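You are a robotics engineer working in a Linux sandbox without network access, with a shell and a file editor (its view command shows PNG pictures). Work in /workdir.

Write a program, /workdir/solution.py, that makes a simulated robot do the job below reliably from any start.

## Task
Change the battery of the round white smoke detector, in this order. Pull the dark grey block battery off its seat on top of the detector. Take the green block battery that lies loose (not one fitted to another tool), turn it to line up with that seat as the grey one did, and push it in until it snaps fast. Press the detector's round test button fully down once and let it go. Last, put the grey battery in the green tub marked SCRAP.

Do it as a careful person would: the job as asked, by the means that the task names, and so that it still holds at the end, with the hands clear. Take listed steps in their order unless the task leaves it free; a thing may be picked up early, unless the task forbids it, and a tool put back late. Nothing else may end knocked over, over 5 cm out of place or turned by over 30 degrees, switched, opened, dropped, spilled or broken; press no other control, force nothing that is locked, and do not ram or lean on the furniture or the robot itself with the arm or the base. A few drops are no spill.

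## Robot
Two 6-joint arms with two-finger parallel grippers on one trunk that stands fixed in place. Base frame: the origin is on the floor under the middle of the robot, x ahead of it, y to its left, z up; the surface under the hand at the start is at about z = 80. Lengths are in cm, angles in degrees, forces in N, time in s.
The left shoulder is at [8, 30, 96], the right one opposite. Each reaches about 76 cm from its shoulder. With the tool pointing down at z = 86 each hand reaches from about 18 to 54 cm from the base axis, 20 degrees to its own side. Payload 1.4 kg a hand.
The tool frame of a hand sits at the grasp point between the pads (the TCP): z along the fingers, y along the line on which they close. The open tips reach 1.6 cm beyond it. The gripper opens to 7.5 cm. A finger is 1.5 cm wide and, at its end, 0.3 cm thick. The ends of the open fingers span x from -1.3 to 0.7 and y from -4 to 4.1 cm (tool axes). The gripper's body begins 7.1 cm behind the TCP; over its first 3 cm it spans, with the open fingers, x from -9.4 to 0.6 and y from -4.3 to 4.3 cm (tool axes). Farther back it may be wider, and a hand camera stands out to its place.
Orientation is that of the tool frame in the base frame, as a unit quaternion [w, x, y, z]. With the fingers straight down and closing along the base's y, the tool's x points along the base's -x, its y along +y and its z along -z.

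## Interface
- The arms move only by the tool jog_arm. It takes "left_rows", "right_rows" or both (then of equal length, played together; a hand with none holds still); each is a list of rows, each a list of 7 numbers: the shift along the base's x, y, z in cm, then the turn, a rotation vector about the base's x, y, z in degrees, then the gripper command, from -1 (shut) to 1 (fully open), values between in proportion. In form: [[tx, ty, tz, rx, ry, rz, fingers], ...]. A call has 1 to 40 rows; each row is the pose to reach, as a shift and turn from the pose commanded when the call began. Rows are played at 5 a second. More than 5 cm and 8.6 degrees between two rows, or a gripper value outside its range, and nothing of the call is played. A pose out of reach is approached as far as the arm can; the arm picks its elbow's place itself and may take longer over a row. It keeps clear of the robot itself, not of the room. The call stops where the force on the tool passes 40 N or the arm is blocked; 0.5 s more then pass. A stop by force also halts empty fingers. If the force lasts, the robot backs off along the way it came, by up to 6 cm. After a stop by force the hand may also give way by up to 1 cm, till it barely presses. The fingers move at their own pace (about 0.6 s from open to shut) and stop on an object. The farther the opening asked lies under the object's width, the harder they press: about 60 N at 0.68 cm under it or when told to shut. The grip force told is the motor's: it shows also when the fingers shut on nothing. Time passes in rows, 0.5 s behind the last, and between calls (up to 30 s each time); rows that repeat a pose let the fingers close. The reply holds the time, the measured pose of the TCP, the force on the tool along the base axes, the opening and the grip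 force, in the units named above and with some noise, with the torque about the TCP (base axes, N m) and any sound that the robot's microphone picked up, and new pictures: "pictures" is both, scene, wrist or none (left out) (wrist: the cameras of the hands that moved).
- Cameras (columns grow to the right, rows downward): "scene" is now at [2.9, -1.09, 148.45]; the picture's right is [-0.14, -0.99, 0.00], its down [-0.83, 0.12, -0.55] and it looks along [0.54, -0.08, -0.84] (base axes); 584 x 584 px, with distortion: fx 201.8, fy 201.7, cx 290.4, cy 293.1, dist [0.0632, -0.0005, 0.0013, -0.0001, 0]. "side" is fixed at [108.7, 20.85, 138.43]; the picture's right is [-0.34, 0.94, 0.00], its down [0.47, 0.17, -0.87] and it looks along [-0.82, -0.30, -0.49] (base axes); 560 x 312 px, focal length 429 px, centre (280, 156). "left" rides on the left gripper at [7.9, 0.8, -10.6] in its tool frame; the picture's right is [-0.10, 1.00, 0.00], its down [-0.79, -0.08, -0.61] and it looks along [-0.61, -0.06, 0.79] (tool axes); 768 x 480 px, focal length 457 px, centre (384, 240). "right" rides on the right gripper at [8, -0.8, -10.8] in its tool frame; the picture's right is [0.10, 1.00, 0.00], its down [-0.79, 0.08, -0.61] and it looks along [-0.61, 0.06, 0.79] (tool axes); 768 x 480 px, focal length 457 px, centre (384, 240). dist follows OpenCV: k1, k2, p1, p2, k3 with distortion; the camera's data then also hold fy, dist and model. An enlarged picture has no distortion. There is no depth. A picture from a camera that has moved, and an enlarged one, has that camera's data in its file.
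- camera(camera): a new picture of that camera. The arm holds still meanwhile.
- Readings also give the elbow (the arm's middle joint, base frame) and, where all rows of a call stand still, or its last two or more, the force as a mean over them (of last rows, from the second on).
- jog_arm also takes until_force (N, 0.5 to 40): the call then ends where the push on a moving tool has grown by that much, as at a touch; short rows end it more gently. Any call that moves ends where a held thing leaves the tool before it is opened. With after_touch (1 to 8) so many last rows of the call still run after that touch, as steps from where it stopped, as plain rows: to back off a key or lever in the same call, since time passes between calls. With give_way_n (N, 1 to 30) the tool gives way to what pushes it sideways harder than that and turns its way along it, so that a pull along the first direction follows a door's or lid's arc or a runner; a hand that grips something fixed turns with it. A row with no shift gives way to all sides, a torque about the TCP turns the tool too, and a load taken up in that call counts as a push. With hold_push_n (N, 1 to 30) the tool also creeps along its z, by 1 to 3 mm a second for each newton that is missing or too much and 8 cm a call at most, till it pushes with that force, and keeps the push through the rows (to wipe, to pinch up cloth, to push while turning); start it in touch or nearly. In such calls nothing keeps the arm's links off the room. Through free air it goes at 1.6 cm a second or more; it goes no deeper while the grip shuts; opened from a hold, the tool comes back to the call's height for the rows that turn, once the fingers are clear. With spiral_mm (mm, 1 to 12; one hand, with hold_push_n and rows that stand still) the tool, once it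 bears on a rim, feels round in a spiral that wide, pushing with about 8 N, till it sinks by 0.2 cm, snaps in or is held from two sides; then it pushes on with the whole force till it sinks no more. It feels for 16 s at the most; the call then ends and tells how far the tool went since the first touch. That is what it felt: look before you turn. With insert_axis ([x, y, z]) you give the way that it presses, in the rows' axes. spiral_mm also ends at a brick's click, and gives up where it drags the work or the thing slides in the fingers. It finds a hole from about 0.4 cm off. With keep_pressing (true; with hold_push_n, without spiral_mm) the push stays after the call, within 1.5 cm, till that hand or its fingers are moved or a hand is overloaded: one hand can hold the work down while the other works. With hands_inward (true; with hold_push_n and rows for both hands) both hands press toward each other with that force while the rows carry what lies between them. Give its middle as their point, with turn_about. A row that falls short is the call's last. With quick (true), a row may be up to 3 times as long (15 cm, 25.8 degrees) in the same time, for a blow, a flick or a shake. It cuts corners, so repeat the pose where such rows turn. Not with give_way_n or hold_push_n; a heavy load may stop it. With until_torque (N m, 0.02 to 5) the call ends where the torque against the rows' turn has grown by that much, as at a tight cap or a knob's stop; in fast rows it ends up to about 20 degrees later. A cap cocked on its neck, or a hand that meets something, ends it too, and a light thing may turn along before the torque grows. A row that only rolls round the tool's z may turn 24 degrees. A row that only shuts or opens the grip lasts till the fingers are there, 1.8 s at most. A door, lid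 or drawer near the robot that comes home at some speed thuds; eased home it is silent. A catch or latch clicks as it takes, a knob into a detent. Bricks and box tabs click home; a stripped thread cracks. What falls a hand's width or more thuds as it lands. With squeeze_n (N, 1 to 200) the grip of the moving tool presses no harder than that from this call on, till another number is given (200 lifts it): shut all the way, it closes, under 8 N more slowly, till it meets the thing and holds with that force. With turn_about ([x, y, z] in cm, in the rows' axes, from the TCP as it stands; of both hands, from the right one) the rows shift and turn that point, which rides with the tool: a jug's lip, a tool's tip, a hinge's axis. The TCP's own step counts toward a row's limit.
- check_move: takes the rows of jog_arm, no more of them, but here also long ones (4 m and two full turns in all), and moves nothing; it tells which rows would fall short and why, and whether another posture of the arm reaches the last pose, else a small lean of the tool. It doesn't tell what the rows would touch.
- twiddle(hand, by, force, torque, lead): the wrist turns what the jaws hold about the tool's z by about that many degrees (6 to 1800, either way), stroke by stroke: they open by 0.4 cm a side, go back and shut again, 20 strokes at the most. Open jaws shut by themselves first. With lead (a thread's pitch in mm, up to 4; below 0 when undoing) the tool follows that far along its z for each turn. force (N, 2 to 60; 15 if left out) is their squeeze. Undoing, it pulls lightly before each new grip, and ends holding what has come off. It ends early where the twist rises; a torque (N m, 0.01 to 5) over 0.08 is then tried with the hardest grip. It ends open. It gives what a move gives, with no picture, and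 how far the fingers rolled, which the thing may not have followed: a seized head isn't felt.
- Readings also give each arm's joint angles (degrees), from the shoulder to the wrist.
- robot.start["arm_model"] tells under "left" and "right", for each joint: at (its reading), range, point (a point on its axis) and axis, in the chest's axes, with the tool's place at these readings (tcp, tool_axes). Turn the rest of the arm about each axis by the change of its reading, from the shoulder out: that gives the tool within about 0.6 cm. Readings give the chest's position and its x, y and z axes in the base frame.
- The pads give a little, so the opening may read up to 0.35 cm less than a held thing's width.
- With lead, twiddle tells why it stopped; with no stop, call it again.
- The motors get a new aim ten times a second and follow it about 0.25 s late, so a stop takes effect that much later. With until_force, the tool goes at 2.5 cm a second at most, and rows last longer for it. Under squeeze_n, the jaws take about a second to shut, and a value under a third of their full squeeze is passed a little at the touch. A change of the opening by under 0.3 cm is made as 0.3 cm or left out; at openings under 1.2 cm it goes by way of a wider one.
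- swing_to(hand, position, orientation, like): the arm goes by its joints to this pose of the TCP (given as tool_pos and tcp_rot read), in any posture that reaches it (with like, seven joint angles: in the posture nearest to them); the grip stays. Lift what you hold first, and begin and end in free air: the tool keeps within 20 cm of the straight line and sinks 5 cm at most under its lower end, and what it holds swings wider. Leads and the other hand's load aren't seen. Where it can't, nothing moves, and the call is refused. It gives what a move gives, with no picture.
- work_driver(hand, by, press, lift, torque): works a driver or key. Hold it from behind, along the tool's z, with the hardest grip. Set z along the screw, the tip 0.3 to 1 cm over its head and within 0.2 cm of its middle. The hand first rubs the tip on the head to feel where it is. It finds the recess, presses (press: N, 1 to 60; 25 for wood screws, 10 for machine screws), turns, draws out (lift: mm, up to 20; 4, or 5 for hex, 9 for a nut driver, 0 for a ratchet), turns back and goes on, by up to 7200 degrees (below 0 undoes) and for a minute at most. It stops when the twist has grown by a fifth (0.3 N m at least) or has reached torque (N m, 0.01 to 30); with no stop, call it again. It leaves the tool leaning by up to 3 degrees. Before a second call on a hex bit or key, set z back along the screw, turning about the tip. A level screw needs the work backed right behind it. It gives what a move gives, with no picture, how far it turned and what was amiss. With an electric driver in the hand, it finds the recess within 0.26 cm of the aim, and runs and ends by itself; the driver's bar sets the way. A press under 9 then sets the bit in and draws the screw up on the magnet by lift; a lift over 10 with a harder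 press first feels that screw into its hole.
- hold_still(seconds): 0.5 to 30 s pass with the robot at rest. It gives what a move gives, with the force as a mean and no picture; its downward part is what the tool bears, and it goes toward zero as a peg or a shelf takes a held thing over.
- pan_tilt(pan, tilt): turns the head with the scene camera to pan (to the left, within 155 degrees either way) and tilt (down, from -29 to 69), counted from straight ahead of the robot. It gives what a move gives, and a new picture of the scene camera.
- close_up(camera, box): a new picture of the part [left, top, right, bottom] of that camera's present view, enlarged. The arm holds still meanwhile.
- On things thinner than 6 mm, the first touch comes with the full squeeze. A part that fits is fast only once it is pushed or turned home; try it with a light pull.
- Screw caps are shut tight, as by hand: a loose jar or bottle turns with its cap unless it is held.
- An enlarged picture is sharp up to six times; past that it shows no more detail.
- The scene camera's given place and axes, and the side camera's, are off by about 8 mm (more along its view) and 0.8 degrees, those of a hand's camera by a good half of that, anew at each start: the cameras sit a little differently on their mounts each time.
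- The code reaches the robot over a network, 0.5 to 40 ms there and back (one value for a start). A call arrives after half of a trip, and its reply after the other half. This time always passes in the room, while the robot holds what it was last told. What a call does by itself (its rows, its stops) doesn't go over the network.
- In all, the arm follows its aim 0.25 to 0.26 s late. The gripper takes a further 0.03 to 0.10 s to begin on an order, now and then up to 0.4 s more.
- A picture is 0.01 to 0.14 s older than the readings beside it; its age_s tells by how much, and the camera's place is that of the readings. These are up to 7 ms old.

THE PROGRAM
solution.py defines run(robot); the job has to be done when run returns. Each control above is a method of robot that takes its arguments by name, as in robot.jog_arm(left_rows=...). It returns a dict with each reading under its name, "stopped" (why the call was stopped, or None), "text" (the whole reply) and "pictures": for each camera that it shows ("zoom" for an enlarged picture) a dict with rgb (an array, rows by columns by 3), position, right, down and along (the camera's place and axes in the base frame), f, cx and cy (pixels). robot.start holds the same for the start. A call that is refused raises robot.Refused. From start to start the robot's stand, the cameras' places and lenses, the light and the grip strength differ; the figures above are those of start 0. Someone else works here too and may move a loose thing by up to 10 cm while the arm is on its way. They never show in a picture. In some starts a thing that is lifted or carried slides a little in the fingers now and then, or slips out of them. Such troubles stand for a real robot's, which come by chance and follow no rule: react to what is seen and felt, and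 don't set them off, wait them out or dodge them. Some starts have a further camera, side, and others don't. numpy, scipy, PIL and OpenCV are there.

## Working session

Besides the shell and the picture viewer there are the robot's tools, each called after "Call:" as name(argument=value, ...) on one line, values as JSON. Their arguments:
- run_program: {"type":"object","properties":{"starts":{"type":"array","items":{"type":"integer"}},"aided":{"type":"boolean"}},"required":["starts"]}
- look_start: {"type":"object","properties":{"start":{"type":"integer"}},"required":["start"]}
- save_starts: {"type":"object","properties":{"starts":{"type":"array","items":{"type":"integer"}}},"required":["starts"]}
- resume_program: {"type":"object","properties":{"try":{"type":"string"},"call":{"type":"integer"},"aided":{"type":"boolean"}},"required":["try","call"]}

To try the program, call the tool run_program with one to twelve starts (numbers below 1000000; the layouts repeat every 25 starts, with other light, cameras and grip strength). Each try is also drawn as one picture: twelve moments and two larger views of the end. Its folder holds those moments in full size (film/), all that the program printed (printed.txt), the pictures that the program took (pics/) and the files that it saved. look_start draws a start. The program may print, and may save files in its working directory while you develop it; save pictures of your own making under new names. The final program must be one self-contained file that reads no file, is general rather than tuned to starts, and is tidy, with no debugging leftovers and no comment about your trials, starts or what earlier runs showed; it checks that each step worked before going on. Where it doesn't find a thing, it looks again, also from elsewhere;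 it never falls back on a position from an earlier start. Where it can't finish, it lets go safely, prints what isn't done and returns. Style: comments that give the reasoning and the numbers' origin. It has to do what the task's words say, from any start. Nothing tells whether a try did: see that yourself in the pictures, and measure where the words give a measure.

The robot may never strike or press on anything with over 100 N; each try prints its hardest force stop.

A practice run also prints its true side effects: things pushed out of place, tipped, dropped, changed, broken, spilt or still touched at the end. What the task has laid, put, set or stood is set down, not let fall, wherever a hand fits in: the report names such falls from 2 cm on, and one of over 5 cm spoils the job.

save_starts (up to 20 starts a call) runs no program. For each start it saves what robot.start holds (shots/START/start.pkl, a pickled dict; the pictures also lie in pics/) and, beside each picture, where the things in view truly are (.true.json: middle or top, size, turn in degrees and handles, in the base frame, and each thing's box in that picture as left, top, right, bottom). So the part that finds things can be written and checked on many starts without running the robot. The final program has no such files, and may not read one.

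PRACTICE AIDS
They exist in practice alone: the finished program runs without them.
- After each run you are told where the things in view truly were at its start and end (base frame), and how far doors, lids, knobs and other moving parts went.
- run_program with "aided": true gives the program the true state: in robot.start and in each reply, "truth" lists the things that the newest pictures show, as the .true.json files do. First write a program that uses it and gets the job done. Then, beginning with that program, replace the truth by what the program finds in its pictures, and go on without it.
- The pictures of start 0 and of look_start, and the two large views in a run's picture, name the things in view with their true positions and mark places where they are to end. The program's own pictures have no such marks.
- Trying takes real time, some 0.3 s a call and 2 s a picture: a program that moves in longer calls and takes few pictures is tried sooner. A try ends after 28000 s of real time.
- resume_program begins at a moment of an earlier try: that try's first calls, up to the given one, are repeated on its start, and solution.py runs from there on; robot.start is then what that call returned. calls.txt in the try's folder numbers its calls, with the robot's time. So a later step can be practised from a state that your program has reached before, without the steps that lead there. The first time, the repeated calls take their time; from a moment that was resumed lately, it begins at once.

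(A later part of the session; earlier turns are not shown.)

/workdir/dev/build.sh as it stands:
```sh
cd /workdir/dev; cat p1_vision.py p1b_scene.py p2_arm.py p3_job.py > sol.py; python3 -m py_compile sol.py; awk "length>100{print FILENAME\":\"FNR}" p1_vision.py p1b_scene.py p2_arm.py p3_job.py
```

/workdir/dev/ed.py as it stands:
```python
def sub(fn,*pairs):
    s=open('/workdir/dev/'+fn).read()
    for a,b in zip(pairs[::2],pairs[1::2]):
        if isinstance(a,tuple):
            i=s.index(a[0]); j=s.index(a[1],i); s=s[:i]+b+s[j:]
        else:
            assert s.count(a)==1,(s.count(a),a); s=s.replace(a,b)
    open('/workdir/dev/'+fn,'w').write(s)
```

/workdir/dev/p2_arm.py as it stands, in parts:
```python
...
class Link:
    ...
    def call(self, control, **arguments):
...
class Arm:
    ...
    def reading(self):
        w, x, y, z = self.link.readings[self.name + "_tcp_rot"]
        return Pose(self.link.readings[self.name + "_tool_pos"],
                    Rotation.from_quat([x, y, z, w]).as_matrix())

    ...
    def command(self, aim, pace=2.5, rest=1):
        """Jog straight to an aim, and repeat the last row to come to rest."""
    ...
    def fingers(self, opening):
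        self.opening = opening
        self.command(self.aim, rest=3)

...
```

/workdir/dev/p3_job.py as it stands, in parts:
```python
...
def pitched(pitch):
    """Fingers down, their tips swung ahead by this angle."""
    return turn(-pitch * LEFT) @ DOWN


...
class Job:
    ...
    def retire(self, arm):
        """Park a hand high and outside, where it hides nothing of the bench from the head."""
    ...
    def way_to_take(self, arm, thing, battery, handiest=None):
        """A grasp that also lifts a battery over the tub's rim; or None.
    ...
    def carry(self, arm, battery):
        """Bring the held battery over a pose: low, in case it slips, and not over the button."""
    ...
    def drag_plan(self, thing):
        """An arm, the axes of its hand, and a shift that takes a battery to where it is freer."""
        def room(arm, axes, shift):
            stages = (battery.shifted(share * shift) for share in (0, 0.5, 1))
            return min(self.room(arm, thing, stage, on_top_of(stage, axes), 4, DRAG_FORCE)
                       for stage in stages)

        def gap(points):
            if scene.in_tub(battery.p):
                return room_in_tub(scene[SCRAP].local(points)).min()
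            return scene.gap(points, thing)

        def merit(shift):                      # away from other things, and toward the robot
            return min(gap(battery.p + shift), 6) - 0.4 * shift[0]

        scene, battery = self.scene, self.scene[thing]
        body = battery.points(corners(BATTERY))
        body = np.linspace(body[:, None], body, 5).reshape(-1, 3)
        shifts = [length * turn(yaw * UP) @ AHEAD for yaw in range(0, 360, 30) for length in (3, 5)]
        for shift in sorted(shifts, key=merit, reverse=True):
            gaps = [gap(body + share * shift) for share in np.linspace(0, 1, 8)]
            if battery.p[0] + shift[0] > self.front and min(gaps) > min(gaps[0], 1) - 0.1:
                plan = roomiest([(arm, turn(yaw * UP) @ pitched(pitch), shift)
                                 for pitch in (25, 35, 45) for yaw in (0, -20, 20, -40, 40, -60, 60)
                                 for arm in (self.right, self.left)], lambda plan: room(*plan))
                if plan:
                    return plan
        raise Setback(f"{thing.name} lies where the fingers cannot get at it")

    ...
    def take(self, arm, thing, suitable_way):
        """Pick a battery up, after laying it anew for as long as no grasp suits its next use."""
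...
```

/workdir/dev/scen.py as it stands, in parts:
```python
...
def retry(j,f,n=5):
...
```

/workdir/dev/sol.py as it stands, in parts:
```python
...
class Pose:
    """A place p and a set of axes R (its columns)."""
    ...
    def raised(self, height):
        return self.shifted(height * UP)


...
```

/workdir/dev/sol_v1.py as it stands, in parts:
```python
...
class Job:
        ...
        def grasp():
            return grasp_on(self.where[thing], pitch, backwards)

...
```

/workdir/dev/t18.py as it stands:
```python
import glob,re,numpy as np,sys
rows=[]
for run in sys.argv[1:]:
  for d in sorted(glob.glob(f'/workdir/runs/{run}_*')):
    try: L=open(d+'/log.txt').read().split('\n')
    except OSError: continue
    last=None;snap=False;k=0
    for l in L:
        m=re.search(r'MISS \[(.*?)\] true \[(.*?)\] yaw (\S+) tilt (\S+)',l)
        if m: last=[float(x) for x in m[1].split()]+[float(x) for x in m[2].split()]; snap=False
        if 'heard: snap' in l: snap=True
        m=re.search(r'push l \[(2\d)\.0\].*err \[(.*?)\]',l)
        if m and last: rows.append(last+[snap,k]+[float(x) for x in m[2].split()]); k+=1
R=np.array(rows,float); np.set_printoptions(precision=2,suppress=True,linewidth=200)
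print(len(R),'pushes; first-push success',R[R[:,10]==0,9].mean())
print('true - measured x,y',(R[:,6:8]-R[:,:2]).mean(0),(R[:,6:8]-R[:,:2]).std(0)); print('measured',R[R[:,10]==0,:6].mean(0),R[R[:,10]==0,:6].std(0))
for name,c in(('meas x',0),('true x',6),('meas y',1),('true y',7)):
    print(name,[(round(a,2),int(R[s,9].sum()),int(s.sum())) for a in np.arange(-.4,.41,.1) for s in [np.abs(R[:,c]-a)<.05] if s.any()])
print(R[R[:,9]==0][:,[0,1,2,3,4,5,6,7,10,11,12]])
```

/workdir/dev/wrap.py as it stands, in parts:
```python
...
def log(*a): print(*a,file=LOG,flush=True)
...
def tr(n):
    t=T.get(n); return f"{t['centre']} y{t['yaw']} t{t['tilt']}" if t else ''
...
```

```bash
cd /workdir; cp dev/sol.py dev/sol_v6.py; python3 dev/stats.py 061 | cut -c1-900 | grep -E '061/.. pushes|pin_det|press_b'; grep -l -E 'reach|FAILED' runs/061_*/log.txt; python3 dev/t18.py 061 | sed 's/np.float64//g'; ls runs | tail -3
```

```text
061/82 pushes 1 misses 3 clicks 1 [122 t163] END ; 061/83 pushes 1 misses 3 clicks 1 [122 t161] END ; 061/84 pushes 1 misses 3 clicks 1 [125 t168] END ; 061/85 pushes 1 misses 3 clicks 1 [121 t153] END ; 061/86 pushes 1 misses 3 clicks 1 [118 t155] END ; 061/87 pushes 1 misses 3 clicks 1 [126 t167] END ; 061/88 pushes 1 misses 3 clicks 1 [124 t172] END ; 061/89 pushes 1 misses 3 clicks 1 [121 t152] END ; 061/90 pushes 1 misses 3 clicks 1 [127 t169] END ; 061/91 pushes 1 misses 3 clicks 1 [123 t162] END ; 061/92 pushes 1 misses 3 clicks 1 [119 t170] END ; 061/93 pushes 1 misses 3 clicks 1 [120 t153] END ; 
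pin_detector smoke detector 1 n 12 share min 0.79 (061/84) 2nd 0.80 med 0.88 | shown min 0.71 (061/84)
pin_detector smoke detector 2 n 12 share min 0.74 (061/93) 2nd 0.77 med 0.83 | shown min 0.63 (061/85)
pin_detector smoke detector 3 n 12 share min 0.72 (061/90) 2nd 0.75 med 0.79 | shown min 0.76 (061/86)
pin_detector grey battery   1 n 12 share min 0.86 (061/88) 2nd 0.87 med 0.92 | shown min 0.96 (061/82)
press_button smoke detector 1 n 12 share min 0.81 (061/86) 2nd 0.81 med 0.86 | shown min 0.48 (061/83)
12 pushes; first-push success 1.0
true - measured x,y [-0.03 -0.01] [0.05 0.04]
measured [ 0.04 -0.    0.18 -0.01  0.03 -0.18] [0.04 0.04 0.08 0.12 0.15 0.5 ]
meas x [((-0.0), 6, 6), ((0.1), 6, 6)]
true x [((-0.1), 2, 2), ((-0.0), 7, 7), ((0.1), 3, 3)]
meas y [((-0.1), 1, 1), ((-0.0), 11, 11)]
true y [((-0.1), 2, 2), ((-0.0), 9, 9), ((0.1), 1, 1)]
[]
061_start91
061_start92
061_start93
```

```bash
cd /workdir/dev; cat t16.py; cat off.py
```

```text
"""offline: map of the tub: . grasp, d drag then grasp, D drag then none, X nothing"""
from off import *
from multiprocessing import Pool
def one(a):
    lay,yaw,x=a; j,d=job(lay); row=''
    for y in np.arange(8,-8.1,-2):
        b=S.level(d+(2+x,-28+y,1.15),yaw); j.scene[S.OLD]=b
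        if S.room_in_tub(j.scene[S.SCRAP].local(b.points(S.corners(S.BATTERY)))).min()<-.3: row+=' '; continue
        if j.way_to_take(j.right,S.OLD,b): row+='.'; continue
        try:
            arm,ax,sh=j.drag_plan(S.OLD); row+='d' if j.way_to_take(j.right,S.OLD,b.shifted(sh)) else 'D'
        except S.Setback: row+='X'
    return row
if __name__=='__main__':
  xs=(5,4,2,0,-2,-4,-5)
  with Pool() as p:
    for yaw in (0,45,90):
        R=p.map(one,[(lay,yaw,x) for x in xs for lay in (0,1,2)])
        print('yaw',yaw)
        for i,x in enumerate(xs): print(f'{x:4d}',*R[3*i:3*i+3],sep=' | ',flush=True)
"""offline Job for planner tests"""
import sys,pickle; sys.path.insert(0,'/workdir/dev')
import numpy as np, sol as S
np.set_printoptions(precision=2,suppress=True,linewidth=200)
LAY=[(50,10),(50,0),(45,5),(50,5)]
def job(lay,start=0):
    class R: pass
    r=R(); r.start=pickle.load(open(f'/workdir/shots/{start}/start.pkl','rb'))
    j=S.Job.__new__(S.Job); j.link=S.Link(r); j.arms=j.left,j.right=S.Arm(j.link,'left'),S.Arm(j.link,'right')
    j.scene=S.Scene(); d=np.array((*LAY[lay],80.)); j.front=d[0]-8
    j.scene[S.DETECTOR]=S.level(d); j.scene[S.SCRAP]=S.level(d+(2,-28,3.5)); j.scene[S.NEW]=j.scene.seat(); j.scene[S.OLD]=S.level(d+(-1,-10,.85))
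    j.snapped=j.pressed=True; j.scrapped=False
    return j,d
```

```bash
cd /workdir/dev; cat > /tmp/e.py <<'E'
from ed import sub
sub('p3_job.py','''                                 for pitch in (25, 35, 45) for yaw in (0, -20, 20, -40, 40, -60, 60)
''','''                                 for pitch in (25, 35, 45, 10, 0)
                                 for yaw in (0, -20, 20, -40, 40, -60, 60, -90, 90)
''')
E
PYTHONPATH=. python3 /tmp/e.py; sh build.sh; time OMP_NUM_THREADS=1 timeout 560 python3 t16.py
```

```text
yaw 0
   5 |           |           |          
   4 | dd.....dd | dd.....dd | dd.....dd
   2 | dd.....dd | dd.....dd | dd.....dd
   0 | ......... | ......... | .........
  -2 | dd.....dd | dd.....dd | dd.....dd
  -4 | dd.....dd | dd.....dd | dd.....dd
  -5 |           |           |          
yaw 45
   5 |           |           |          
   4 |  ddddddd  |  ddddddd  |  ddddddd 
   2 |  ......d  |  ......d  |  ......d 
   0 |  ......d  |  ......d  |  ......d 
  -2 |  d.....d  |  d.....d  |  d.....d 
  -4 |  ddddddd  |  ddddddd  |  ddddddd 
  -5 |           |           |          
yaw 90
   5 |  ddddddd  |  ddddddd  |  ddddddd 
   4 |  d.....d  |  d.....d  |  d.....d 
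   2 |  .......  |  .......  |  ....... 
   0 |  .......  |  .......  |  ....... 
  -2 |  .......  |  .......  |  ....... 
  -4 |  d.....d  |  d.....d  |  d.....d 
  -5 |  d.....d  |  d.....d  |  d.....d 
real	0m49.925s
user	1m25.656s
sys	0m1.354s
```

```bash
cd /workdir/dev; cat scen.py
```

```text
"""scenario harness: the robot lays a battery in awkward places, then has to take it again"""
import sys; sys.path.insert(0,'/workdir/dev')
import wrap, numpy as np
from wrap import S, log, clock
def rel(j,x,y,yaw,stance=0):
    d=j.scene[S.DETECTOR].p; p=S.level(d+(x,y,0),yaw)@S.STANCES[stance]; return p.raised(S.extent(p,S.UP))
def put(j,thing,target,depth=0):
    b=j.scene[thing]
    for flip in S.FLIPS[:2]:
      for arm in (j.right,j.left):
        t=target@flip
        for way in S.ways_round(b):
            g=S.grasp_on(b,way); grasp=g.inverse()@b
            if abs(S.bearing(t@grasp.inverse()))<110 and j.room(arm,thing,t,t@grasp.inverse())>1 and j.room(arm,thing,b,g)>2:
                j.pick(arm,thing,way); j.carry(arm,t); j.set_down(arm,t); return
    assert depth==0
    j.scene[thing]=target; arm,axes,shift=j.drag_plan(thing); j.scene[thing]=b
    put(j,thing,target.shifted(shift),1)
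    j.drag_plan=lambda t:(arm,axes,-shift); j.drag_clear(thing); del j.drag_plan
def retry(j,f,n=5):
    fresh=False
    for k in range(n):
        try:
            j.let_go()
            if not fresh: j.survey()
            return f()
        except S.Setback as e: S.print('setback:',e); fresh=isinstance(e,S.Surprise)
    S.print('GAVE UP'); return 'fail'
def grey(j,cases):
    for c in cases:
        S.print('--- placing',c)
        if retry(j,lambda: put(j,S.OLD,rel(j,*c)))=='fail': return
        j.survey(); S.print('--- TEST',c,wrap.tr('grey block battery'),'tub',wrap.tr('green offcut tub'))
        def test():
            j.take(j.right,S.OLD,lambda: j.way_to_take(j.right,S.OLD,j.scene[S.OLD])); j.move_aside(S.OLD)
        if retry(j,test)=='fail': return
        j.survey(); S.print('--- OK',wrap.tr('grey block battery'),'tub',wrap.tr('green offcut tub'),'det',wrap.tr('smoke detector'))
def orient(j,R):
    def turnings(thing,battery,tool):
        flat=S.squared(battery,S.UP); pivot=flat.R@battery.R.T@tool.R[:,1]
        for roll in (0,70,-70):
            for yaw in range(-150,151,15):
                t=S.Pose(R=S.turn(yaw*S.UP)@S.turn(roll*pivot)@flat.R); a,_,top=S.squared(t,S.UP).R.T
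                if abs(S.bearing(tool)+yaw)<120: yield .1*(abs(roll)+abs(yaw))+S.between(top,R[:,2])+1.2*S.between(a,R[:,0]),t
    j.turnings=turnings
    try:
        for _ in range(5):
            if np.linalg.norm(S.angles(j.scene[S.NEW].R@R.T))<20: return
            j.move_aside(S.NEW); j.survey()
    finally: del j.turnings
def drop(j,x,y,h,yaw=0):
    j.take(j.left,S.NEW,j.way_to_fit); p=S.level(j.scene[S.DETECTOR].p+(x,y,h+.85),yaw)
    j.carry(j.left,p); j.left.go(j.left.holding(p)); j.left.held=None; j.left.fingers(7.5)
def green(j,cases):
    G='green block battery'
    for c in cases:
        S.print('--- placing',c)
        if c is None: f=lambda:0
        elif c[0]=='R': f=lambda: orient(j,S.turn(np.array(c[1],float))@S.turn(np.array(c[2],float)))
        elif c[0]=='drop': f=lambda: drop(j,*c[1:])
        else: f=lambda: put(j,S.NEW,rel(j,*c))
        if c and retry(j,f)=='fail': return
        r=j.link.call('camera',camera='scene'); S.print('--- TEST',c,wrap.tr(G))
        def test():
            j.take(j.left,S.NEW,j.way_to_fit); S.print('--- HELD',wrap.tr(G))
            p=rel(j,-6,14,0); j.carry(j.left,p); j.set_down(j.left,p)
        if retry(j,test,8)=='fail': return
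        j.survey(); S.print('--- OK',wrap.tr(G),'det',wrap.tr('smoke detector'))
```

```bash
cd /workdir; cat >> dev/scen.py <<'E'
def pipes(j):
    r=j.link.call('camera',camera='scene'); T=r['truth']
    return sorted([(t['centre'],t['yaw']) for t in T if t['name']=='pipe offcut']),wrap.tr('green offcut tub')
def tub_drops(j,n):
    rng=np.random.default_rng(int(1000*j.right.reading().p.sum())); arm=j.right
    retry(j,j.take_off_old); j.snapped=j.pressed=True
    for k in range(n):
        s=rng.uniform(0,1); x,y=np.interp(s,(0,.8,1),(-2.6,1,3)),np.interp(s,(0,.8,1),(9.3,0,0))
        def fall():
            j.take(arm,S.OLD,lambda: j.way_to_take(arm,S.OLD,j.scene[S.OLD]))
            p=j.scene[S.SCRAP]@S.Pose((x,y,0),S.pitched(S.HANDY)@arm.grasp.R)
            j.carry(arm,p); arm.held=None; arm.fingers(4.5); arm.command(arm.aim.raised(2))
        if retry(j,fall)=='fail': return
        j.scrapped=False; j.retire(arm); P=pipes(j); S.print(f'--- DROPPED at {x:.1f} {y:.1f}',wrap.tr('grey block battery')); log('PIPES',P)
        if retry(j,j.scrap_old,8)=='fail': return
        j.retire(arm); P=pipes(j); S.print('--- OK',wrap.tr('grey block battery')); log('PIPES',P)
E
cat > solution.py <<'E'
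import sys; sys.path.insert(0,'/workdir/dev')
import wrap, scen
from wrap import S
def run(robot): wrap.run(robot,lambda r: scen.tub_drops(S.Job(r),1))
E
cp solution.py dev/exp_tubdrop.py
```

```text
(no output)
```

Call:
run_program(starts=[82,83,84,85,86,87,88,89], aided=true)

```text
start 82: the program ran to its end; ended at 198 s after 145 calls; force stops 0; side effects: none; picture: runs/062_start82/film.png
truly, at the start (base frame, cm): smoke detector middle [50.0, 5.0, 81.5], turned 0.0 degrees; smoke detector test button middle [50.0, 2.8, 83.4], slid to -0.0 (shut 0.0, open 0.4); grey block battery middle [50.0, 7.0, 83.9], turned 0.0 degrees; green offcut tub middle [52.0, -23.0, 83.5], turned -90.0 degrees; pipe offcut middle [49.2, -26.0, 81.1], turned -81.0 degrees; pipe offcut middle [52.2, -25.9, 81.1], turned -63.0 degrees; pipe offcut middle [49.2, -19.0, 81.1], turned -90.0 degrees; green block battery middle [50.0, 18.0, 80.8], turned 0.0 degrees; pipe offcut middle [52.2, -18.9, 81.1], turned -72.0 degrees; pipe offcut middle [55.2, -18.9, 81.1], turned -54.0 degrees; fixing batten middle [68.0, 32.0, 82.2], turned -90.0 degrees; skirting sample middle [67.5, -21.0, 85.9], turned -90.0 degrees; oak moulding middle [67.0, -44.0, 84.0], turned -90.0 degrees; proud nail middle [68.0, 7.0, 87.3], slid to 0.0 (shut 0.0, open 1.6); stud offcut middle [68.0, 7.0, 83.1], turned -90.0 degrees; claw hammer middle [80.8, 26.3, 81.6], turned -90.0 degrees
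truly, at the end (base frame, cm): smoke detector middle [50.0, 5.1, 81.5], turned 0.0 degrees; smoke detector test button middle [50.0, 2.9, 83.4], slid to -0.0 (shut 0.0, open 0.4); grey block battery middle [52.9, -23.7, 82.0], turned 1.0 degrees; green offcut tub middle [51.9, -23.0, 83.5], turned -90.0 degrees; pipe offcut middle [48.2, -26.2, 81.2], turned -80.0 degrees; pipe offcut middle [51.3, -26.3, 81.1], turned -63.0 degrees; pipe offcut middle [46.2, -19.2, 81.2], turned -87.0 degrees; pipe offcut middle [51.0, -19.2, 81.2], turned -72.0 degrees; green block battery middle [50.0, 18.0, 80.8], turned 0.0 degrees; pipe offcut middle [55.4, -19.3, 81.2], turned -56.0 degrees; oak moulding middle [67.0, -44.0, 84.0], turned -90.0 degrees; middle screw head middle [68.0, 32.0, 86.6], turned to -0.0 degrees (shut 0.0, open 360.0); middle screw middle [68.0, 32.0, 85.3], slid to -0.0 (shut 0.0, open 2.2); fixing batten middle [68.0, 32.0, 82.2], turned -90.0 degrees; sunk screw head middle [68.0, 22.0, 84.4], turned to -0.0 degrees (shut 0.0, open 360.0); skirting sample middle [67.5, -21.0, 85.9], turned -90.0 degrees
truly, parts that move: smoke detector test button slides from 0 (shut) to 4 (open) mm: -0 at the start, -0 to -0 on the way, -0 at the end; proud nail slides from 0 (shut) to 16 (open) mm: 0 at the start, 0 to 0 on the way, 0 at the end; fluted dowel slides from 0 (shut) to 25 (open) mm: 0 at the start, 0 to 0 on the way, 0 at the end; left screw head turns from 0 (shut) to 360 (open) degrees: -0 at the start, -0 to -0 on the way, -0 at the end; middle screw head turns from 0 (shut) to 360 (open) degrees: -0 at the start, -0 to -0 on the way, -0 at the end; sunk screw head turns from 0 (shut) to 360 (open) degrees: -0 at the start, -0 to -0 on the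 way, -0 at the end; middle screw slides from 0 (shut) to 22 (open) mm: -0 at the start, -0 to -0 on the way, -0 at the end; left screw slides from 0 (shut) to 22 (open) mm: -0 at the start, -0 to -0 on the way, -0 at the end
--- DROPPED at -0.6 4.1 [51.1, -19.3, 82.7] y13.0 t0
setback: the right hand does not get to its place
--- OK [52.9, -23.7, 82.0] y1.0 t19

start 83: the program ran to its end; ended at 405 s after 294 calls; force stops 0; side effects: offcut tub was pushed out of place; old cell was dropped, not set down; grey block battery was let fall 8 cm into its place; picture: runs/062_start83/film.png
truly, at the start (base frame, cm): smoke detector middle [50.0, 10.0, 81.5], turned 0.0 degrees; smoke detector test button middle [50.0, 7.8, 83.4], slid to -0.0 (shut 0.0, open 0.4); grey block battery middle [50.0, 12.0, 83.9], turned 0.0 degrees; green offcut tub middle [52.0, -18.0, 83.5], turned -90.0 degrees; green block battery middle [50.0, 23.0, 80.8], turned 0.0 degrees; pipe offcut middle [49.2, -21.0, 81.1], turned -81.0 degrees; pipe offcut middle [52.2, -20.9, 81.1], turned -63.0 degrees; pipe offcut middle [49.2, -14.0, 81.1], turned -90.0 degrees; pipe offcut middle [52.2, -13.9, 81.1], turned -72.0 degrees; pipe offcut middle [55.2, -13.9, 81.1], turned -54.0 degrees; oak moulding middle [67.0, -39.0, 84.0], turned -90.0 degrees; middle screw head middle [68.0, 37.0, 86.6], turned to -0.0 degrees (shut 0.0, open 360.0); fixing batten middle [68.0, 37.0, 82.2], turned -90.0 degrees; skirting sample middle [67.5, -16.0, 85.9], turned -90.0 degrees; proud nail middle [68.0, 12.0, 87.3], slid to 0.0 (shut 0.0, open 1.6); stud offcut middle [68.0, 12.0, 83.1], turned -90.0 degrees
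truly, at the end (base frame, cm): smoke detector middle [50.0, 11.0, 81.5], turned -2.0 degrees; smoke detector test button middle [49.9, 8.8, 83.4], slid to -0.0 (shut 0.0, open 0.4); grey block battery middle [45.4, -4.0, 81.2], turned -11.0 degrees; green offcut tub middle [42.7, -3.3, 83.5], turned -101.0 degrees; green block battery middle [50.0, 23.0, 80.8], turned 0.0 degrees; middle screw head middle [68.0, 37.0, 86.6], turned to -0.0 degrees (shut 0.0, open 360.0); middle screw middle [68.0, 37.0, 85.3], slid to -0.0 (shut 0.0, open 2.2); oak moulding middle [67.0, -39.0, 84.0], turned -90.0 degrees; pipe offcut middle [39.1, -5.6, 81.2], turned -95.0 degrees; fixing batten middle [68.0, 37.0, 82.2], turned -90.0 degrees; pipe offcut middle [40.8, -4.8, 81.2], turned -95.0 degrees; sunk screw head middle [68.0, 27.0, 84.4], turned to -0.0 degrees (shut 0.0, open 360.0); pipe offcut middle [41.2, 1.0, 81.2], turned -102.0 degrees; skirting sample middle [67.5, -16.0, 85.9], turned -90.0 degrees; glue gun trigger middle [74.1, -55.4, 88.5], slid to -0.0 (shut 0.0, open 1.2); pipe offcut middle [44.2, 0.6, 81.1], turned -84.0 degrees
truly, parts that move: smoke detector test button slides from 0 (shut) to 4 (open) mm: -0 at the start, -0 to -0 on the way, -0 at the end; middle screw head turns from 0 (shut) to 360 (open) degrees: -0 at the start, -0 to -0 on the way, -0 at the end; proud nail slides from 0 (shut) to 16 (open) mm: 0 at the start, 0 to 0 on the way, 0 at the end; glue gun switch turns from -8 (shut) to 8 (open) degrees: -8 at the start, -8 to -8 on the way, -8 at the end; left screw head turns from 0 (shut) to 360 (open) degrees: -0 at the start, -0 to -0 on the way, -0 at the end; sunk screw head turns from 0 (shut) to 360 (open) degrees: -0 at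 the start, -0 to -0 on the way, -0 at the end; middle screw slides from 0 (shut) to 22 (open) mm: -0 at the start, -0 to -0 on the way, -0 at the end; left screw slides from 0 (shut) to 22 (open) mm: -0 at the start, -0 to -0 on the way, -0 at the end
--- DROPPED at 1.7 0.0 [56.9, -25.4, 81.7] y92.0 t90
setback: the grey battery is not where it was
setback: the grey battery is not where it was
--- OK [45.4, -4.0, 81.2] y-11.0 t180

start 84: the program ran to its end; ended at 442 s after 367 calls; force stops 0; side effects: old cell was dropped, not set down; grey block battery was let fall 9 cm into its place; picture: runs/062_start84/film.png
truly, at the start (base frame, cm): smoke detector middle [50.0, 0.0, 81.5], turned 0.0 degrees; smoke detector test button middle [50.0, -2.2, 83.4], slid to -0.0 (shut 0.0, open 0.4); grey block battery middle [50.0, 2.0, 83.9], turned 0.0 degrees; green offcut tub middle [52.0, -28.0, 83.5], turned -90.0 degrees; pipe offcut middle [49.2, -31.0, 81.1], turned -81.0 degrees; pipe offcut middle [49.2, -24.0, 81.1], turned -90.0 degrees; pipe offcut middle [52.2, -30.9, 81.1], turned -63.0 degrees; pipe offcut middle [52.2, -23.9, 81.1], turned -72.0 degrees; pipe offcut middle [55.2, -23.9, 81.1], turned -54.0 degrees; green block battery middle [50.0, 13.0, 80.8], turned 0.0 degrees; fixing batten middle [68.0, 27.0, 82.2], turned -90.0 degrees; skirting sample middle [67.5, -26.0, 85.9], turned -90.0 degrees; oak moulding middle [67.0, -49.0, 84.0], turned -90.0 degrees; proud nail middle [68.0, 2.0, 87.3], slid to 0.0 (shut 0.0, open 1.6); stud offcut middle [68.0, 2.0, 83.1], turned -90.0 degrees; dowel joint block middle [81.0, -30.0, 82.0], turned -90.0 degrees
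truly, at the end (base frame, cm): smoke detector middle [49.9, 0.0, 81.5], turned 1.0 degrees; smoke detector test button middle [50.0, -2.2, 83.4], slid to -0.0 (shut 0.0, open 0.4); grey block battery middle [50.1, -20.9, 81.7], turned -5.0 degrees; green offcut tub middle [51.2, -29.6, 83.5], turned -93.0 degrees; pipe offcut middle [48.3, -32.5, 81.2], turned -84.0 degrees; pipe offcut middle [51.2, -32.6, 81.2], turned -66.0 degrees; pipe offcut middle [48.7, -25.9, 81.2], turned -93.0 degrees; pipe offcut middle [51.6, -25.6, 81.2], turned -75.0 degrees; pipe offcut middle [54.5, -25.7, 81.2], turned -57.0 degrees; green block battery middle [50.0, 13.0, 80.8], turned 0.0 degrees; oak moulding middle [67.0, -49.0, 84.0], turned -90.0 degrees; skirting sample middle [67.5, -26.0, 85.9], turned -90.0 degrees; fixing batten middle [68.0, 27.0, 82.2], turned -90.0 degrees
truly, parts that move: smoke detector test button slides from 0 (shut) to 4 (open) mm: -0 at the start, -0 to -0 on the way, -0 at the end; proud nail slides from 0 (shut) to 16 (open) mm: 0 at the start, 0 to 0 on the way, 0 at the end; left screw head turns from 0 (shut) to 360 (open) degrees: -0 at the start, -0 to -0 on the way, -0 at the end; middle screw head turns from 0 (shut) to 360 (open) degrees: -0 at the start, -0 to -0 on the way, -0 at the end; sunk screw head turns from 0 (shut) to 360 (open) degrees: -0 at the start, -0 to -0 on the way, -0 at the end; middle screw slides from 0 (shut) to 22 (open) mm: -0 at the start, -0 to -0 on the way, -0 at the end; left screw slides from 0 (shut) to 22 (open) mm: -0 at the start, -0 to -0 on the way, -0 at the end
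--- DROPPED at -1.7 7.0 [50.6, -19.7, 81.7] y0.0 t90
setback: the grey battery lies otherwise than expected
setback: the grey battery is not to be seen
setback: the grey battery is not to be seen
setback: the grey battery is not to be seen
setback: the grey battery is not to be seen
setback: the grey battery is not to be seen
setback: the grey battery is not to be seen
setback: the grey battery is not to be seen
GAVE UP

start 85: the program ran to its end; ended at 156 s after 123 calls; force stops 0; side effects: old cell was dropped, not set down; grey block battery was let fall 8 cm into its place; picture: runs/062_start85/film.png
truly, at the start (base frame, cm): smoke detector middle [45.0, 5.0, 81.5], turned 0.0 degrees; smoke detector test button middle [45.0, 2.8, 83.4], slid to -0.0 (shut 0.0, open 0.4); grey block battery middle [45.0, 7.0, 83.9], turned 0.0 degrees; green offcut tub middle [47.0, -23.0, 83.5], turned -90.0 degrees; green block battery middle [45.0, 18.0, 80.8], turned 0.0 degrees; pipe offcut middle [44.2, -26.0, 81.1], turned -81.0 degrees; pipe offcut middle [47.2, -25.9, 81.1], turned -63.0 degrees; pipe offcut middle [44.2, -19.0, 81.1], turned -90.0 degrees; pipe offcut middle [47.2, -18.9, 81.1], turned -72.0 degrees; pipe offcut middle [50.2, -18.9, 81.1], turned -54.0 degrees; fixing batten middle [63.0, 32.0, 82.2], turned -90.0 degrees; stud offcut middle [63.0, 7.0, 83.1], turned -90.0 degrees; skirting sample middle [62.5, -21.0, 85.9], turned -90.0 degrees; oak moulding middle [62.0, -44.0, 84.0], turned -90.0 degrees; claw hammer middle [75.8, 26.3, 81.6], turned -90.0 degrees; drill driver chuck middle [78.7, 41.0, 100.7], turned to -0.0 degrees (shut 0.0, open 360.0)
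truly, at the end (base frame, cm): smoke detector middle [45.0, 5.0, 81.5], turned 0.0 degrees; smoke detector test button middle [45.0, 2.8, 83.4], slid to -0.0 (shut 0.0, open 0.4); grey block battery middle [50.4, -22.8, 81.7], turned 0.0 degrees; green offcut tub middle [47.0, -23.0, 83.5], turned -90.0 degrees; pipe offcut middle [42.9, -26.2, 81.2], turned -81.0 degrees; pipe offcut middle [46.2, -28.4, 81.2], turned -54.0 degrees; pipe offcut middle [44.2, -18.9, 81.2], turned -91.0 degrees; pipe offcut middle [47.2, -18.9, 81.2], turned -72.0 degrees; green block battery middle [45.0, 18.0, 80.8], turned 0.0 degrees; pipe offcut middle [50.2, -18.9, 81.2], turned -54.0 degrees; middle screw head middle [63.0, 32.0, 86.6], turned to -0.0 degrees (shut 0.0, open 360.0); middle screw middle [63.0, 32.0, 85.3], slid to -0.0 (shut 0.0, open 2.2); oak moulding middle [62.0, -44.0, 84.0], turned -90.0 degrees; fixing batten middle [63.0, 32.0, 82.2], turned -90.0 degrees; sunk screw head middle [63.0, 22.0, 84.4], turned to -0.0 degrees (shut 0.0, open 360.0); skirting sample middle [62.5, -21.0, 85.9], turned -90.0 degrees
truly, parts that move: smoke detector test button slides from 0 (shut) to 4 (open) mm: -0 at the start, -0 to -0 on the way, -0 at the end; drill driver chuck turns from 0 (shut) to 360 (open) degrees: -0 at the start, -0 to -0 on the way, -0 at the end; glue gun trigger slides from 0 (shut) to 12 (open) mm: -0 at the start, -0 to -0 on the way, -0 at the end; glue gun switch turns from -8 (shut) to 8 (open) degrees: -8 at the start, -8 to -8 on the way, -8 at the end; left screw head turns from 0 (shut) to 360 (open) degrees: -0 at the start, -0 to -0 on the way, -0 at the end; middle screw head turns from 0 (shut) to 360 (open) degrees: -0 at the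 start, -0 to -0 on the way, -0 at the end; sunk screw head turns from 0 (shut) to 360 (open) degrees: -0 at the start, -0 to -0 on the way, -0 at the end; middle screw slides from 0 (shut) to 22 (open) mm: -0 at the start, -0 to -0 on the way, -0 at the end
--- DROPPED at 0.8 0.5 [47.2, -24.3, 81.7] y-27.0 t90
setback: the grey battery lies otherwise than expected
--- OK [50.4, -22.8, 81.7] y0.0 t90

start 86: the program ran to its end; ended at 370 s after 264 calls; force stops 0; side effects: offcut tub was pushed out of place; old cell was dropped, not set down; grey block battery was let fall 10 cm into its place; picture: runs/062_start86/film.png
truly, at the start (base frame, cm): smoke detector middle [50.0, 5.0, 81.5], turned 0.0 degrees; smoke detector test button middle [50.0, 2.8, 83.4], slid to -0.0 (shut 0.0, open 0.4); grey block battery middle [50.0, 7.0, 83.9], turned 0.0 degrees; green offcut tub middle [52.0, -23.0, 83.5], turned -90.0 degrees; pipe offcut middle [49.2, -26.0, 81.1], turned -81.0 degrees; pipe offcut middle [52.2, -25.9, 81.1], turned -63.0 degrees; pipe offcut middle [49.2, -19.0, 81.1], turned -90.0 degrees; green block battery middle [50.0, 18.0, 80.8], turned 0.0 degrees; pipe offcut middle [52.2, -18.9, 81.1], turned -72.0 degrees; pipe offcut middle [55.2, -18.9, 81.1], turned -54.0 degrees; fixing batten middle [68.0, 32.0, 82.2], turned -90.0 degrees; skirting sample middle [67.5, -21.0, 85.9], turned -90.0 degrees; oak moulding middle [67.0, -44.0, 84.0], turned -90.0 degrees; stud offcut middle [68.0, 7.0, 83.1], turned -90.0 degrees; claw hammer middle [80.8, 26.3, 81.6], turned -90.0 degrees; fluted dowel middle [81.0, -25.0, 85.2], slid to 0.0 (shut 0.0, open 2.5)
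truly, at the end (base frame, cm): smoke detector middle [50.1, 5.1, 81.5], turned -1.0 degrees; smoke detector test button middle [50.1, 2.9, 83.4], slid to -0.0 (shut 0.0, open 0.4); grey block battery middle [48.8, -22.4, 81.2], turned 72.0 degrees; green offcut tub middle [46.0, -15.9, 83.5], turned -101.0 degrees; pipe offcut middle [42.7, -18.3, 81.2], turned -91.0 degrees; pipe offcut middle [45.6, -18.9, 81.2], turned -75.0 degrees; green block battery middle [50.0, 18.0, 80.8], turned 0.0 degrees; pipe offcut middle [44.1, -11.5, 81.2], turned -101.0 degrees; pipe offcut middle [47.0, -12.0, 81.2], turned -83.0 degrees; pipe offcut middle [50.0, -12.4, 81.2], turned -65.0 degrees; oak moulding middle [67.0, -44.0, 84.0], turned -90.0 degrees; fixing batten middle [68.0, 32.0, 82.2], turned -90.0 degrees; sunk screw head middle [68.0, 22.0, 84.4], turned to -0.0 degrees (shut 0.0, open 360.0); skirting sample middle [67.5, -21.0, 85.9], turned -90.0 degrees
truly, parts that move: smoke detector test button slides from 0 (shut) to 4 (open) mm: -0 at the start, -0 to -0 on the way, -0 at the end; fluted dowel slides from 0 (shut) to 25 (open) mm: 0 at the start, 0 to 0 on the way, 0 at the end; left screw head turns from 0 (shut) to 360 (open) degrees: -0 at the start, -0 to -0 on the way, -0 at the end; middle screw head turns from 0 (shut) to 360 (open) degrees: -0 at the start, -0 to -0 on the way, -0 at the end; sunk screw head turns from 0 (shut) to 360 (open) degrees: -0 at the start, -0 to -0 on the way, -0 at the end; middle screw slides from 0 (shut) to 22 (open) mm: -0 at the start, -0 to -0 on the way, -0 at the end; proud nail slides from 0 (shut) to 16 (open) mm: 0 at the start, 0 to 0 on the way, 0 at the end; left screw slides from 0 (shut) to 22 (open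) mm: -0 at the start, -0 to -0 on the way, -0 at the end
--- DROPPED at 2.9 0.0 [56.7, -30.1, 81.2] y81.0 t0
setback: the grey battery is not where it was
setback: the grey battery is not where it was
setback: the grey battery lies where the fingers cannot get at it
setback: the grey battery lies otherwise than expected
setback: the right arm does not reach that far
setback: the right arm does not reach that far
setback: the grey battery lies otherwise than expected
setback: the grey battery is not to be seen
GAVE UP

start 87: the program ran to its end; ended at 206 s after 148 calls; force stops 0; side effects: none; picture: runs/062_start87/film.png
truly, at the start (base frame, cm): smoke detector middle [50.0, 10.0, 81.5], turned 0.0 degrees; smoke detector test button middle [50.0, 7.8, 83.4], slid to -0.0 (shut 0.0, open 0.4); grey block battery middle [50.0, 12.0, 83.9], turned 0.0 degrees; green offcut tub middle [52.0, -18.0, 83.5], turned -90.0 degrees; pipe offcut middle [49.2, -21.0, 81.1], turned -81.0 degrees; green block battery middle [50.0, 23.0, 80.8], turned 0.0 degrees; pipe offcut middle [52.2, -20.9, 81.1], turned -63.0 degrees; pipe offcut middle [49.2, -14.0, 81.1], turned -90.0 degrees; pipe offcut middle [52.2, -13.9, 81.1], turned -72.0 degrees; pipe offcut middle [55.2, -13.9, 81.1], turned -54.0 degrees; oak moulding middle [67.0, -39.0, 84.0], turned -90.0 degrees; fixing batten middle [68.0, 37.0, 82.2], turned -90.0 degrees; skirting sample middle [67.5, -16.0, 85.9], turned -90.0 degrees; stud offcut middle [68.0, 12.0, 83.1], turned -90.0 degrees; claw hammer middle [80.8, 31.3, 81.6], turned -90.0 degrees; fluted dowel middle [81.0, -20.0, 85.2], slid to 0.0 (shut 0.0, open 2.5)
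truly, at the end (base frame, cm): smoke detector middle [50.1, 10.1, 81.5], turned 1.0 degrees; smoke detector test button middle [50.1, 7.9, 83.4], slid to -0.0 (shut 0.0, open 0.4); grey block battery middle [55.9, -19.1, 81.7], turned 0.0 degrees; green offcut tub middle [52.4, -18.1, 83.5], turned -90.0 degrees; green block battery middle [50.0, 23.0, 80.8], turned 0.0 degrees; pipe offcut middle [49.6, -21.1, 81.2], turned -81.0 degrees; pipe offcut middle [52.5, -21.0, 81.2], turned -63.0 degrees; middle screw head middle [68.0, 37.0, 86.6], turned to -0.0 degrees (shut 0.0, open 360.0); middle screw middle [68.0, 37.0, 85.3], slid to -0.0 (shut 0.0, open 2.2); oak moulding middle [67.0, -39.0, 84.0], turned -90.0 degrees; fixing batten middle [68.0, 37.0, 82.2], turned -90.0 degrees; pipe offcut middle [55.3, -14.5, 81.1], turned -76.0 degrees; sunk screw head middle [68.0, 27.0, 84.4], turned to -0.0 degrees (shut 0.0, open 360.0); pipe offcut middle [56.3, -12.5, 81.1], turned -76.0 degrees; pipe offcut middle [57.9, -12.3, 81.1], turned -81.0 degrees
truly, parts that move: smoke detector test button slides from 0 (shut) to 4 (open) mm: -0 at the start, -0 to -0 on the way, -0 at the end; fluted dowel slides from 0 (shut) to 25 (open) mm: 0 at the start, 0 to 0 on the way, 0 at the end; glue gun trigger slides from 0 (shut) to 12 (open) mm: -0 at the start, -0 to -0 on the way, -0 at the end; middle screw head turns from 0 (shut) to 360 (open) degrees: -0 at the start, -0 to -0 on the way, -0 at the end; left screw head turns from 0 (shut) to 360 (open) degrees: -0 at the start, -0 to -0 on the way, -0 at the end; sunk screw head turns from 0 (shut) to 360 (open) degrees: -0 at the start, -0 to -0 on the way, -0 at the end; middle screw slides from 0 (shut) to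 22 (open) mm: -0 at the start, -0 to -0 on the way, -0 at the end; proud nail slides from 0 (shut) to 16 (open) mm: 0 at the start, 0 to 0 on the way, 0 at the end
--- DROPPED at -1.5 6.4 [47.9, -12.9, 82.2] y-14.0 t25
setback: the grey battery lies otherwise than expected
--- OK [55.9, -19.1, 81.7] y0.0 t90

start 88: the program ran to its end; ended at 226 s after 156 calls; force stops 0; side effects: old cell was dropped, not set down; grey block battery was let fall 7 cm into its place; picture: runs/062_start88/film.png
truly, at the start (base frame, cm): smoke detector middle [50.0, 0.0, 81.5], turned 0.0 degrees; smoke detector test button middle [50.0, -2.2, 83.4], slid to -0.0 (shut 0.0, open 0.4); grey block battery middle [50.0, 2.0, 83.9], turned 0.0 degrees; green offcut tub middle [52.0, -28.0, 83.5], turned -90.0 degrees; pipe offcut middle [49.2, -31.0, 81.1], turned -81.0 degrees; pipe offcut middle [49.2, -24.0, 81.1], turned -90.0 degrees; pipe offcut middle [52.2, -30.9, 81.1], turned -63.0 degrees; pipe offcut middle [52.2, -23.9, 81.1], turned -72.0 degrees; pipe offcut middle [55.2, -23.9, 81.1], turned -54.0 degrees; green block battery middle [50.0, 13.0, 80.8], turned 0.0 degrees; fixing batten middle [68.0, 27.0, 82.2], turned -90.0 degrees; skirting sample middle [67.5, -26.0, 85.9], turned -90.0 degrees; oak moulding middle [67.0, -49.0, 84.0], turned -90.0 degrees; stud offcut middle [68.0, 2.0, 83.1], turned -90.0 degrees; fluted dowel middle [81.0, -30.0, 85.2], slid to 0.0 (shut 0.0, open 2.5); claw hammer middle [80.8, 21.3, 81.6], turned -90.0 degrees
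truly, at the end (base frame, cm): smoke detector middle [50.1, 0.2, 81.5], turned -1.0 degrees; smoke detector test button middle [50.1, -2.0, 83.4], slid to -0.0 (shut 0.0, open 0.4); grey block battery middle [55.8, -29.0, 81.2], turned -91.0 degrees; green offcut tub middle [52.0, -28.0, 83.5], turned -90.0 degrees; pipe offcut middle [46.6, -32.2, 81.2], turned -78.0 degrees; pipe offcut middle [52.4, -30.9, 81.2], turned -64.0 degrees; pipe offcut middle [49.1, -24.0, 81.2], turned -90.0 degrees; pipe offcut middle [52.1, -23.9, 81.2], turned -72.0 degrees; pipe offcut middle [55.2, -23.5, 81.1], turned -49.0 degrees; green block battery middle [50.0, 13.0, 80.8], turned 0.0 degrees; oak moulding middle [67.0, -49.0, 84.0], turned -90.0 degrees; middle screw head middle [68.0, 27.0, 86.6], turned to -0.0 degrees (shut 0.0, open 360.0); middle screw middle [68.0, 27.0, 85.3], slid to -0.0 (shut 0.0, open 2.2); fixing batten middle [68.0, 27.0, 82.2], turned -90.0 degrees; skirting sample middle [67.5, -26.0, 85.9], turned -90.0 degrees
truly, parts that move: smoke detector test button slides from 0 (shut) to 4 (open) mm: -0 at the start, -0 to -0 on the way, -0 at the end; fluted dowel slides from 0 (shut) to 25 (open) mm: 0 at the start, 0 to 0 on the way, 0 at the end; left screw head turns from 0 (shut) to 360 (open) degrees: -0 at the start, -0 to -0 on the way, -0 at the end; middle screw head turns from 0 (shut) to 360 (open) degrees: -0 at the start, -0 to -0 on the way, -0 at the end; sunk screw head turns from 0 (shut) to 360 (open) degrees: -0 at the start, -0 to -0 on the way, -0 at the end; middle screw slides from 0 (shut) to 22 (open) mm: -0 at the start, -0 to -0 on the way, -0 at the end; proud nail slides from 0 (shut) to 16 (open) mm: 0 at the start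, 0 to 0 on the way, 0 at the end; left screw slides from 0 (shut) to 22 (open) mm: -0 at the start, -0 to -0 on the way, -0 at the end
--- DROPPED at 0.5 1.3 [49.8, -30.6, 81.8] y-65.0 t150
setback: the right hand does not get to its place
setback: the grey battery lies otherwise than expected
setback: the grey battery lies otherwise than expected
setback: the grey battery lies otherwise than expected
setback: the grey battery lies otherwise than expected
--- OK [55.8, -29.0, 81.2] y-91.0 t180

start 89: the program ran to its end; ended at 247 s after 184 calls; force stops 0; side effects: old cell was dropped, not set down; grey block battery was let fall 6 cm into its place; picture: runs/062_start89/film.png
truly, at the start (base frame, cm): smoke detector middle [45.0, 5.0, 81.5], turned 0.0 degrees; smoke detector test button middle [45.0, 2.8, 83.4], slid to -0.0 (shut 0.0, open 0.4); grey block battery middle [45.0, 7.0, 83.9], turned 0.0 degrees; green offcut tub middle [47.0, -23.0, 83.5], turned -90.0 degrees; green block battery middle [45.0, 18.0, 80.8], turned 0.0 degrees; pipe offcut middle [44.2, -26.0, 81.1], turned -81.0 degrees; pipe offcut middle [47.2, -25.9, 81.1], turned -63.0 degrees; pipe offcut middle [44.2, -19.0, 81.1], turned -90.0 degrees; pipe offcut middle [47.2, -18.9, 81.1], turned -72.0 degrees; middle screw head middle [63.0, 32.0, 86.6], turned to -0.0 degrees (shut 0.0, open 360.0); pipe offcut middle [50.2, -18.9, 81.1], turned -54.0 degrees; fixing batten middle [63.0, 32.0, 82.2], turned -90.0 degrees; sunk screw head middle [63.0, 22.0, 84.4], turned to -0.0 degrees (shut 0.0, open 360.0); proud nail middle [63.0, 7.0, 87.3], slid to 0.0 (shut 0.0, open 1.6); stud offcut middle [63.0, 7.0, 83.1], turned -90.0 degrees; skirting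 sample middle [62.5, -21.0, 85.9], turned -90.0 degrees
truly, at the end (base frame, cm): smoke detector middle [45.1, 5.1, 81.5], turned 0.0 degrees; smoke detector test button middle [45.0, 2.9, 83.4], slid to -0.0 (shut 0.0, open 0.4); grey block battery middle [50.4, -23.2, 81.2], turned -179.0 degrees; green offcut tub middle [47.1, -23.1, 83.5], turned -90.0 degrees; pipe offcut middle [41.1, -26.0, 81.1], turned -89.0 degrees; pipe offcut middle [42.6, -26.6, 81.1], turned -89.0 degrees; green block battery middle [45.0, 18.0, 80.8], turned 0.0 degrees; pipe offcut middle [44.2, -19.1, 81.2], turned -90.0 degrees; pipe offcut middle [47.2, -19.0, 81.2], turned -72.0 degrees; middle screw head middle [63.0, 32.0, 86.6], turned to -0.0 degrees (shut 0.0, open 360.0); oak moulding middle [62.0, -44.0, 84.0], turned -90.0 degrees; middle screw middle [63.0, 32.0, 85.3], slid to -0.0 (shut 0.0, open 2.2); pipe offcut middle [50.2, -18.9, 81.1], turned -53.0 degrees; fixing batten middle [63.0, 32.0, 82.2], turned -90.0 degrees; sunk screw head middle [63.0, 22.0, 84.4], turned to -0.0 degrees (shut 0.0, open 360.0); skirting sample middle [62.5, -21.0, 85.9], turned -90.0 degrees
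truly, parts that move: smoke detector test button slides from 0 (shut) to 4 (open) mm: -0 at the start, -0 to -0 on the way, -0 at the end; middle screw head turns from 0 (shut) to 360 (open) degrees: -0 at the start, -0 to -0 on the way, -0 at the end; sunk screw head turns from 0 (shut) to 360 (open) degrees: -0 at the start, -0 to -0 on the way, -0 at the end; proud nail slides from 0 (shut) to 16 (open) mm: 0 at the start, 0 to 0 on the way, 0 at the end; glue gun trigger slides from 0 (shut) to 12 (open) mm: -0 at the start, -0 to -0 on the way, -0 at the end; left screw head turns from 0 (shut) to 360 (open) degrees: -0 at the start, -0 to -0 on the way, -0 at the end; middle screw slides from 0 (shut) to 22 (open) mm: -0 at the start, -0 to -0 on the way, -0 at the end; left screw slides from 0 (shut) to 22 (open) mm: -0 at the start, -0 to -0 on the way, -0 at the end
--- DROPPED at 0.9 0.1 [51.7, -25.1, 82.8] y170.0 t119
setback: the grey battery lies otherwise than expected
setback: the grey battery lies otherwise than expected
setback: the grey battery is not where it was
setback: the grey battery is not where it was
--- OK [50.4, -23.2, 81.2] y-179.0 t180
```

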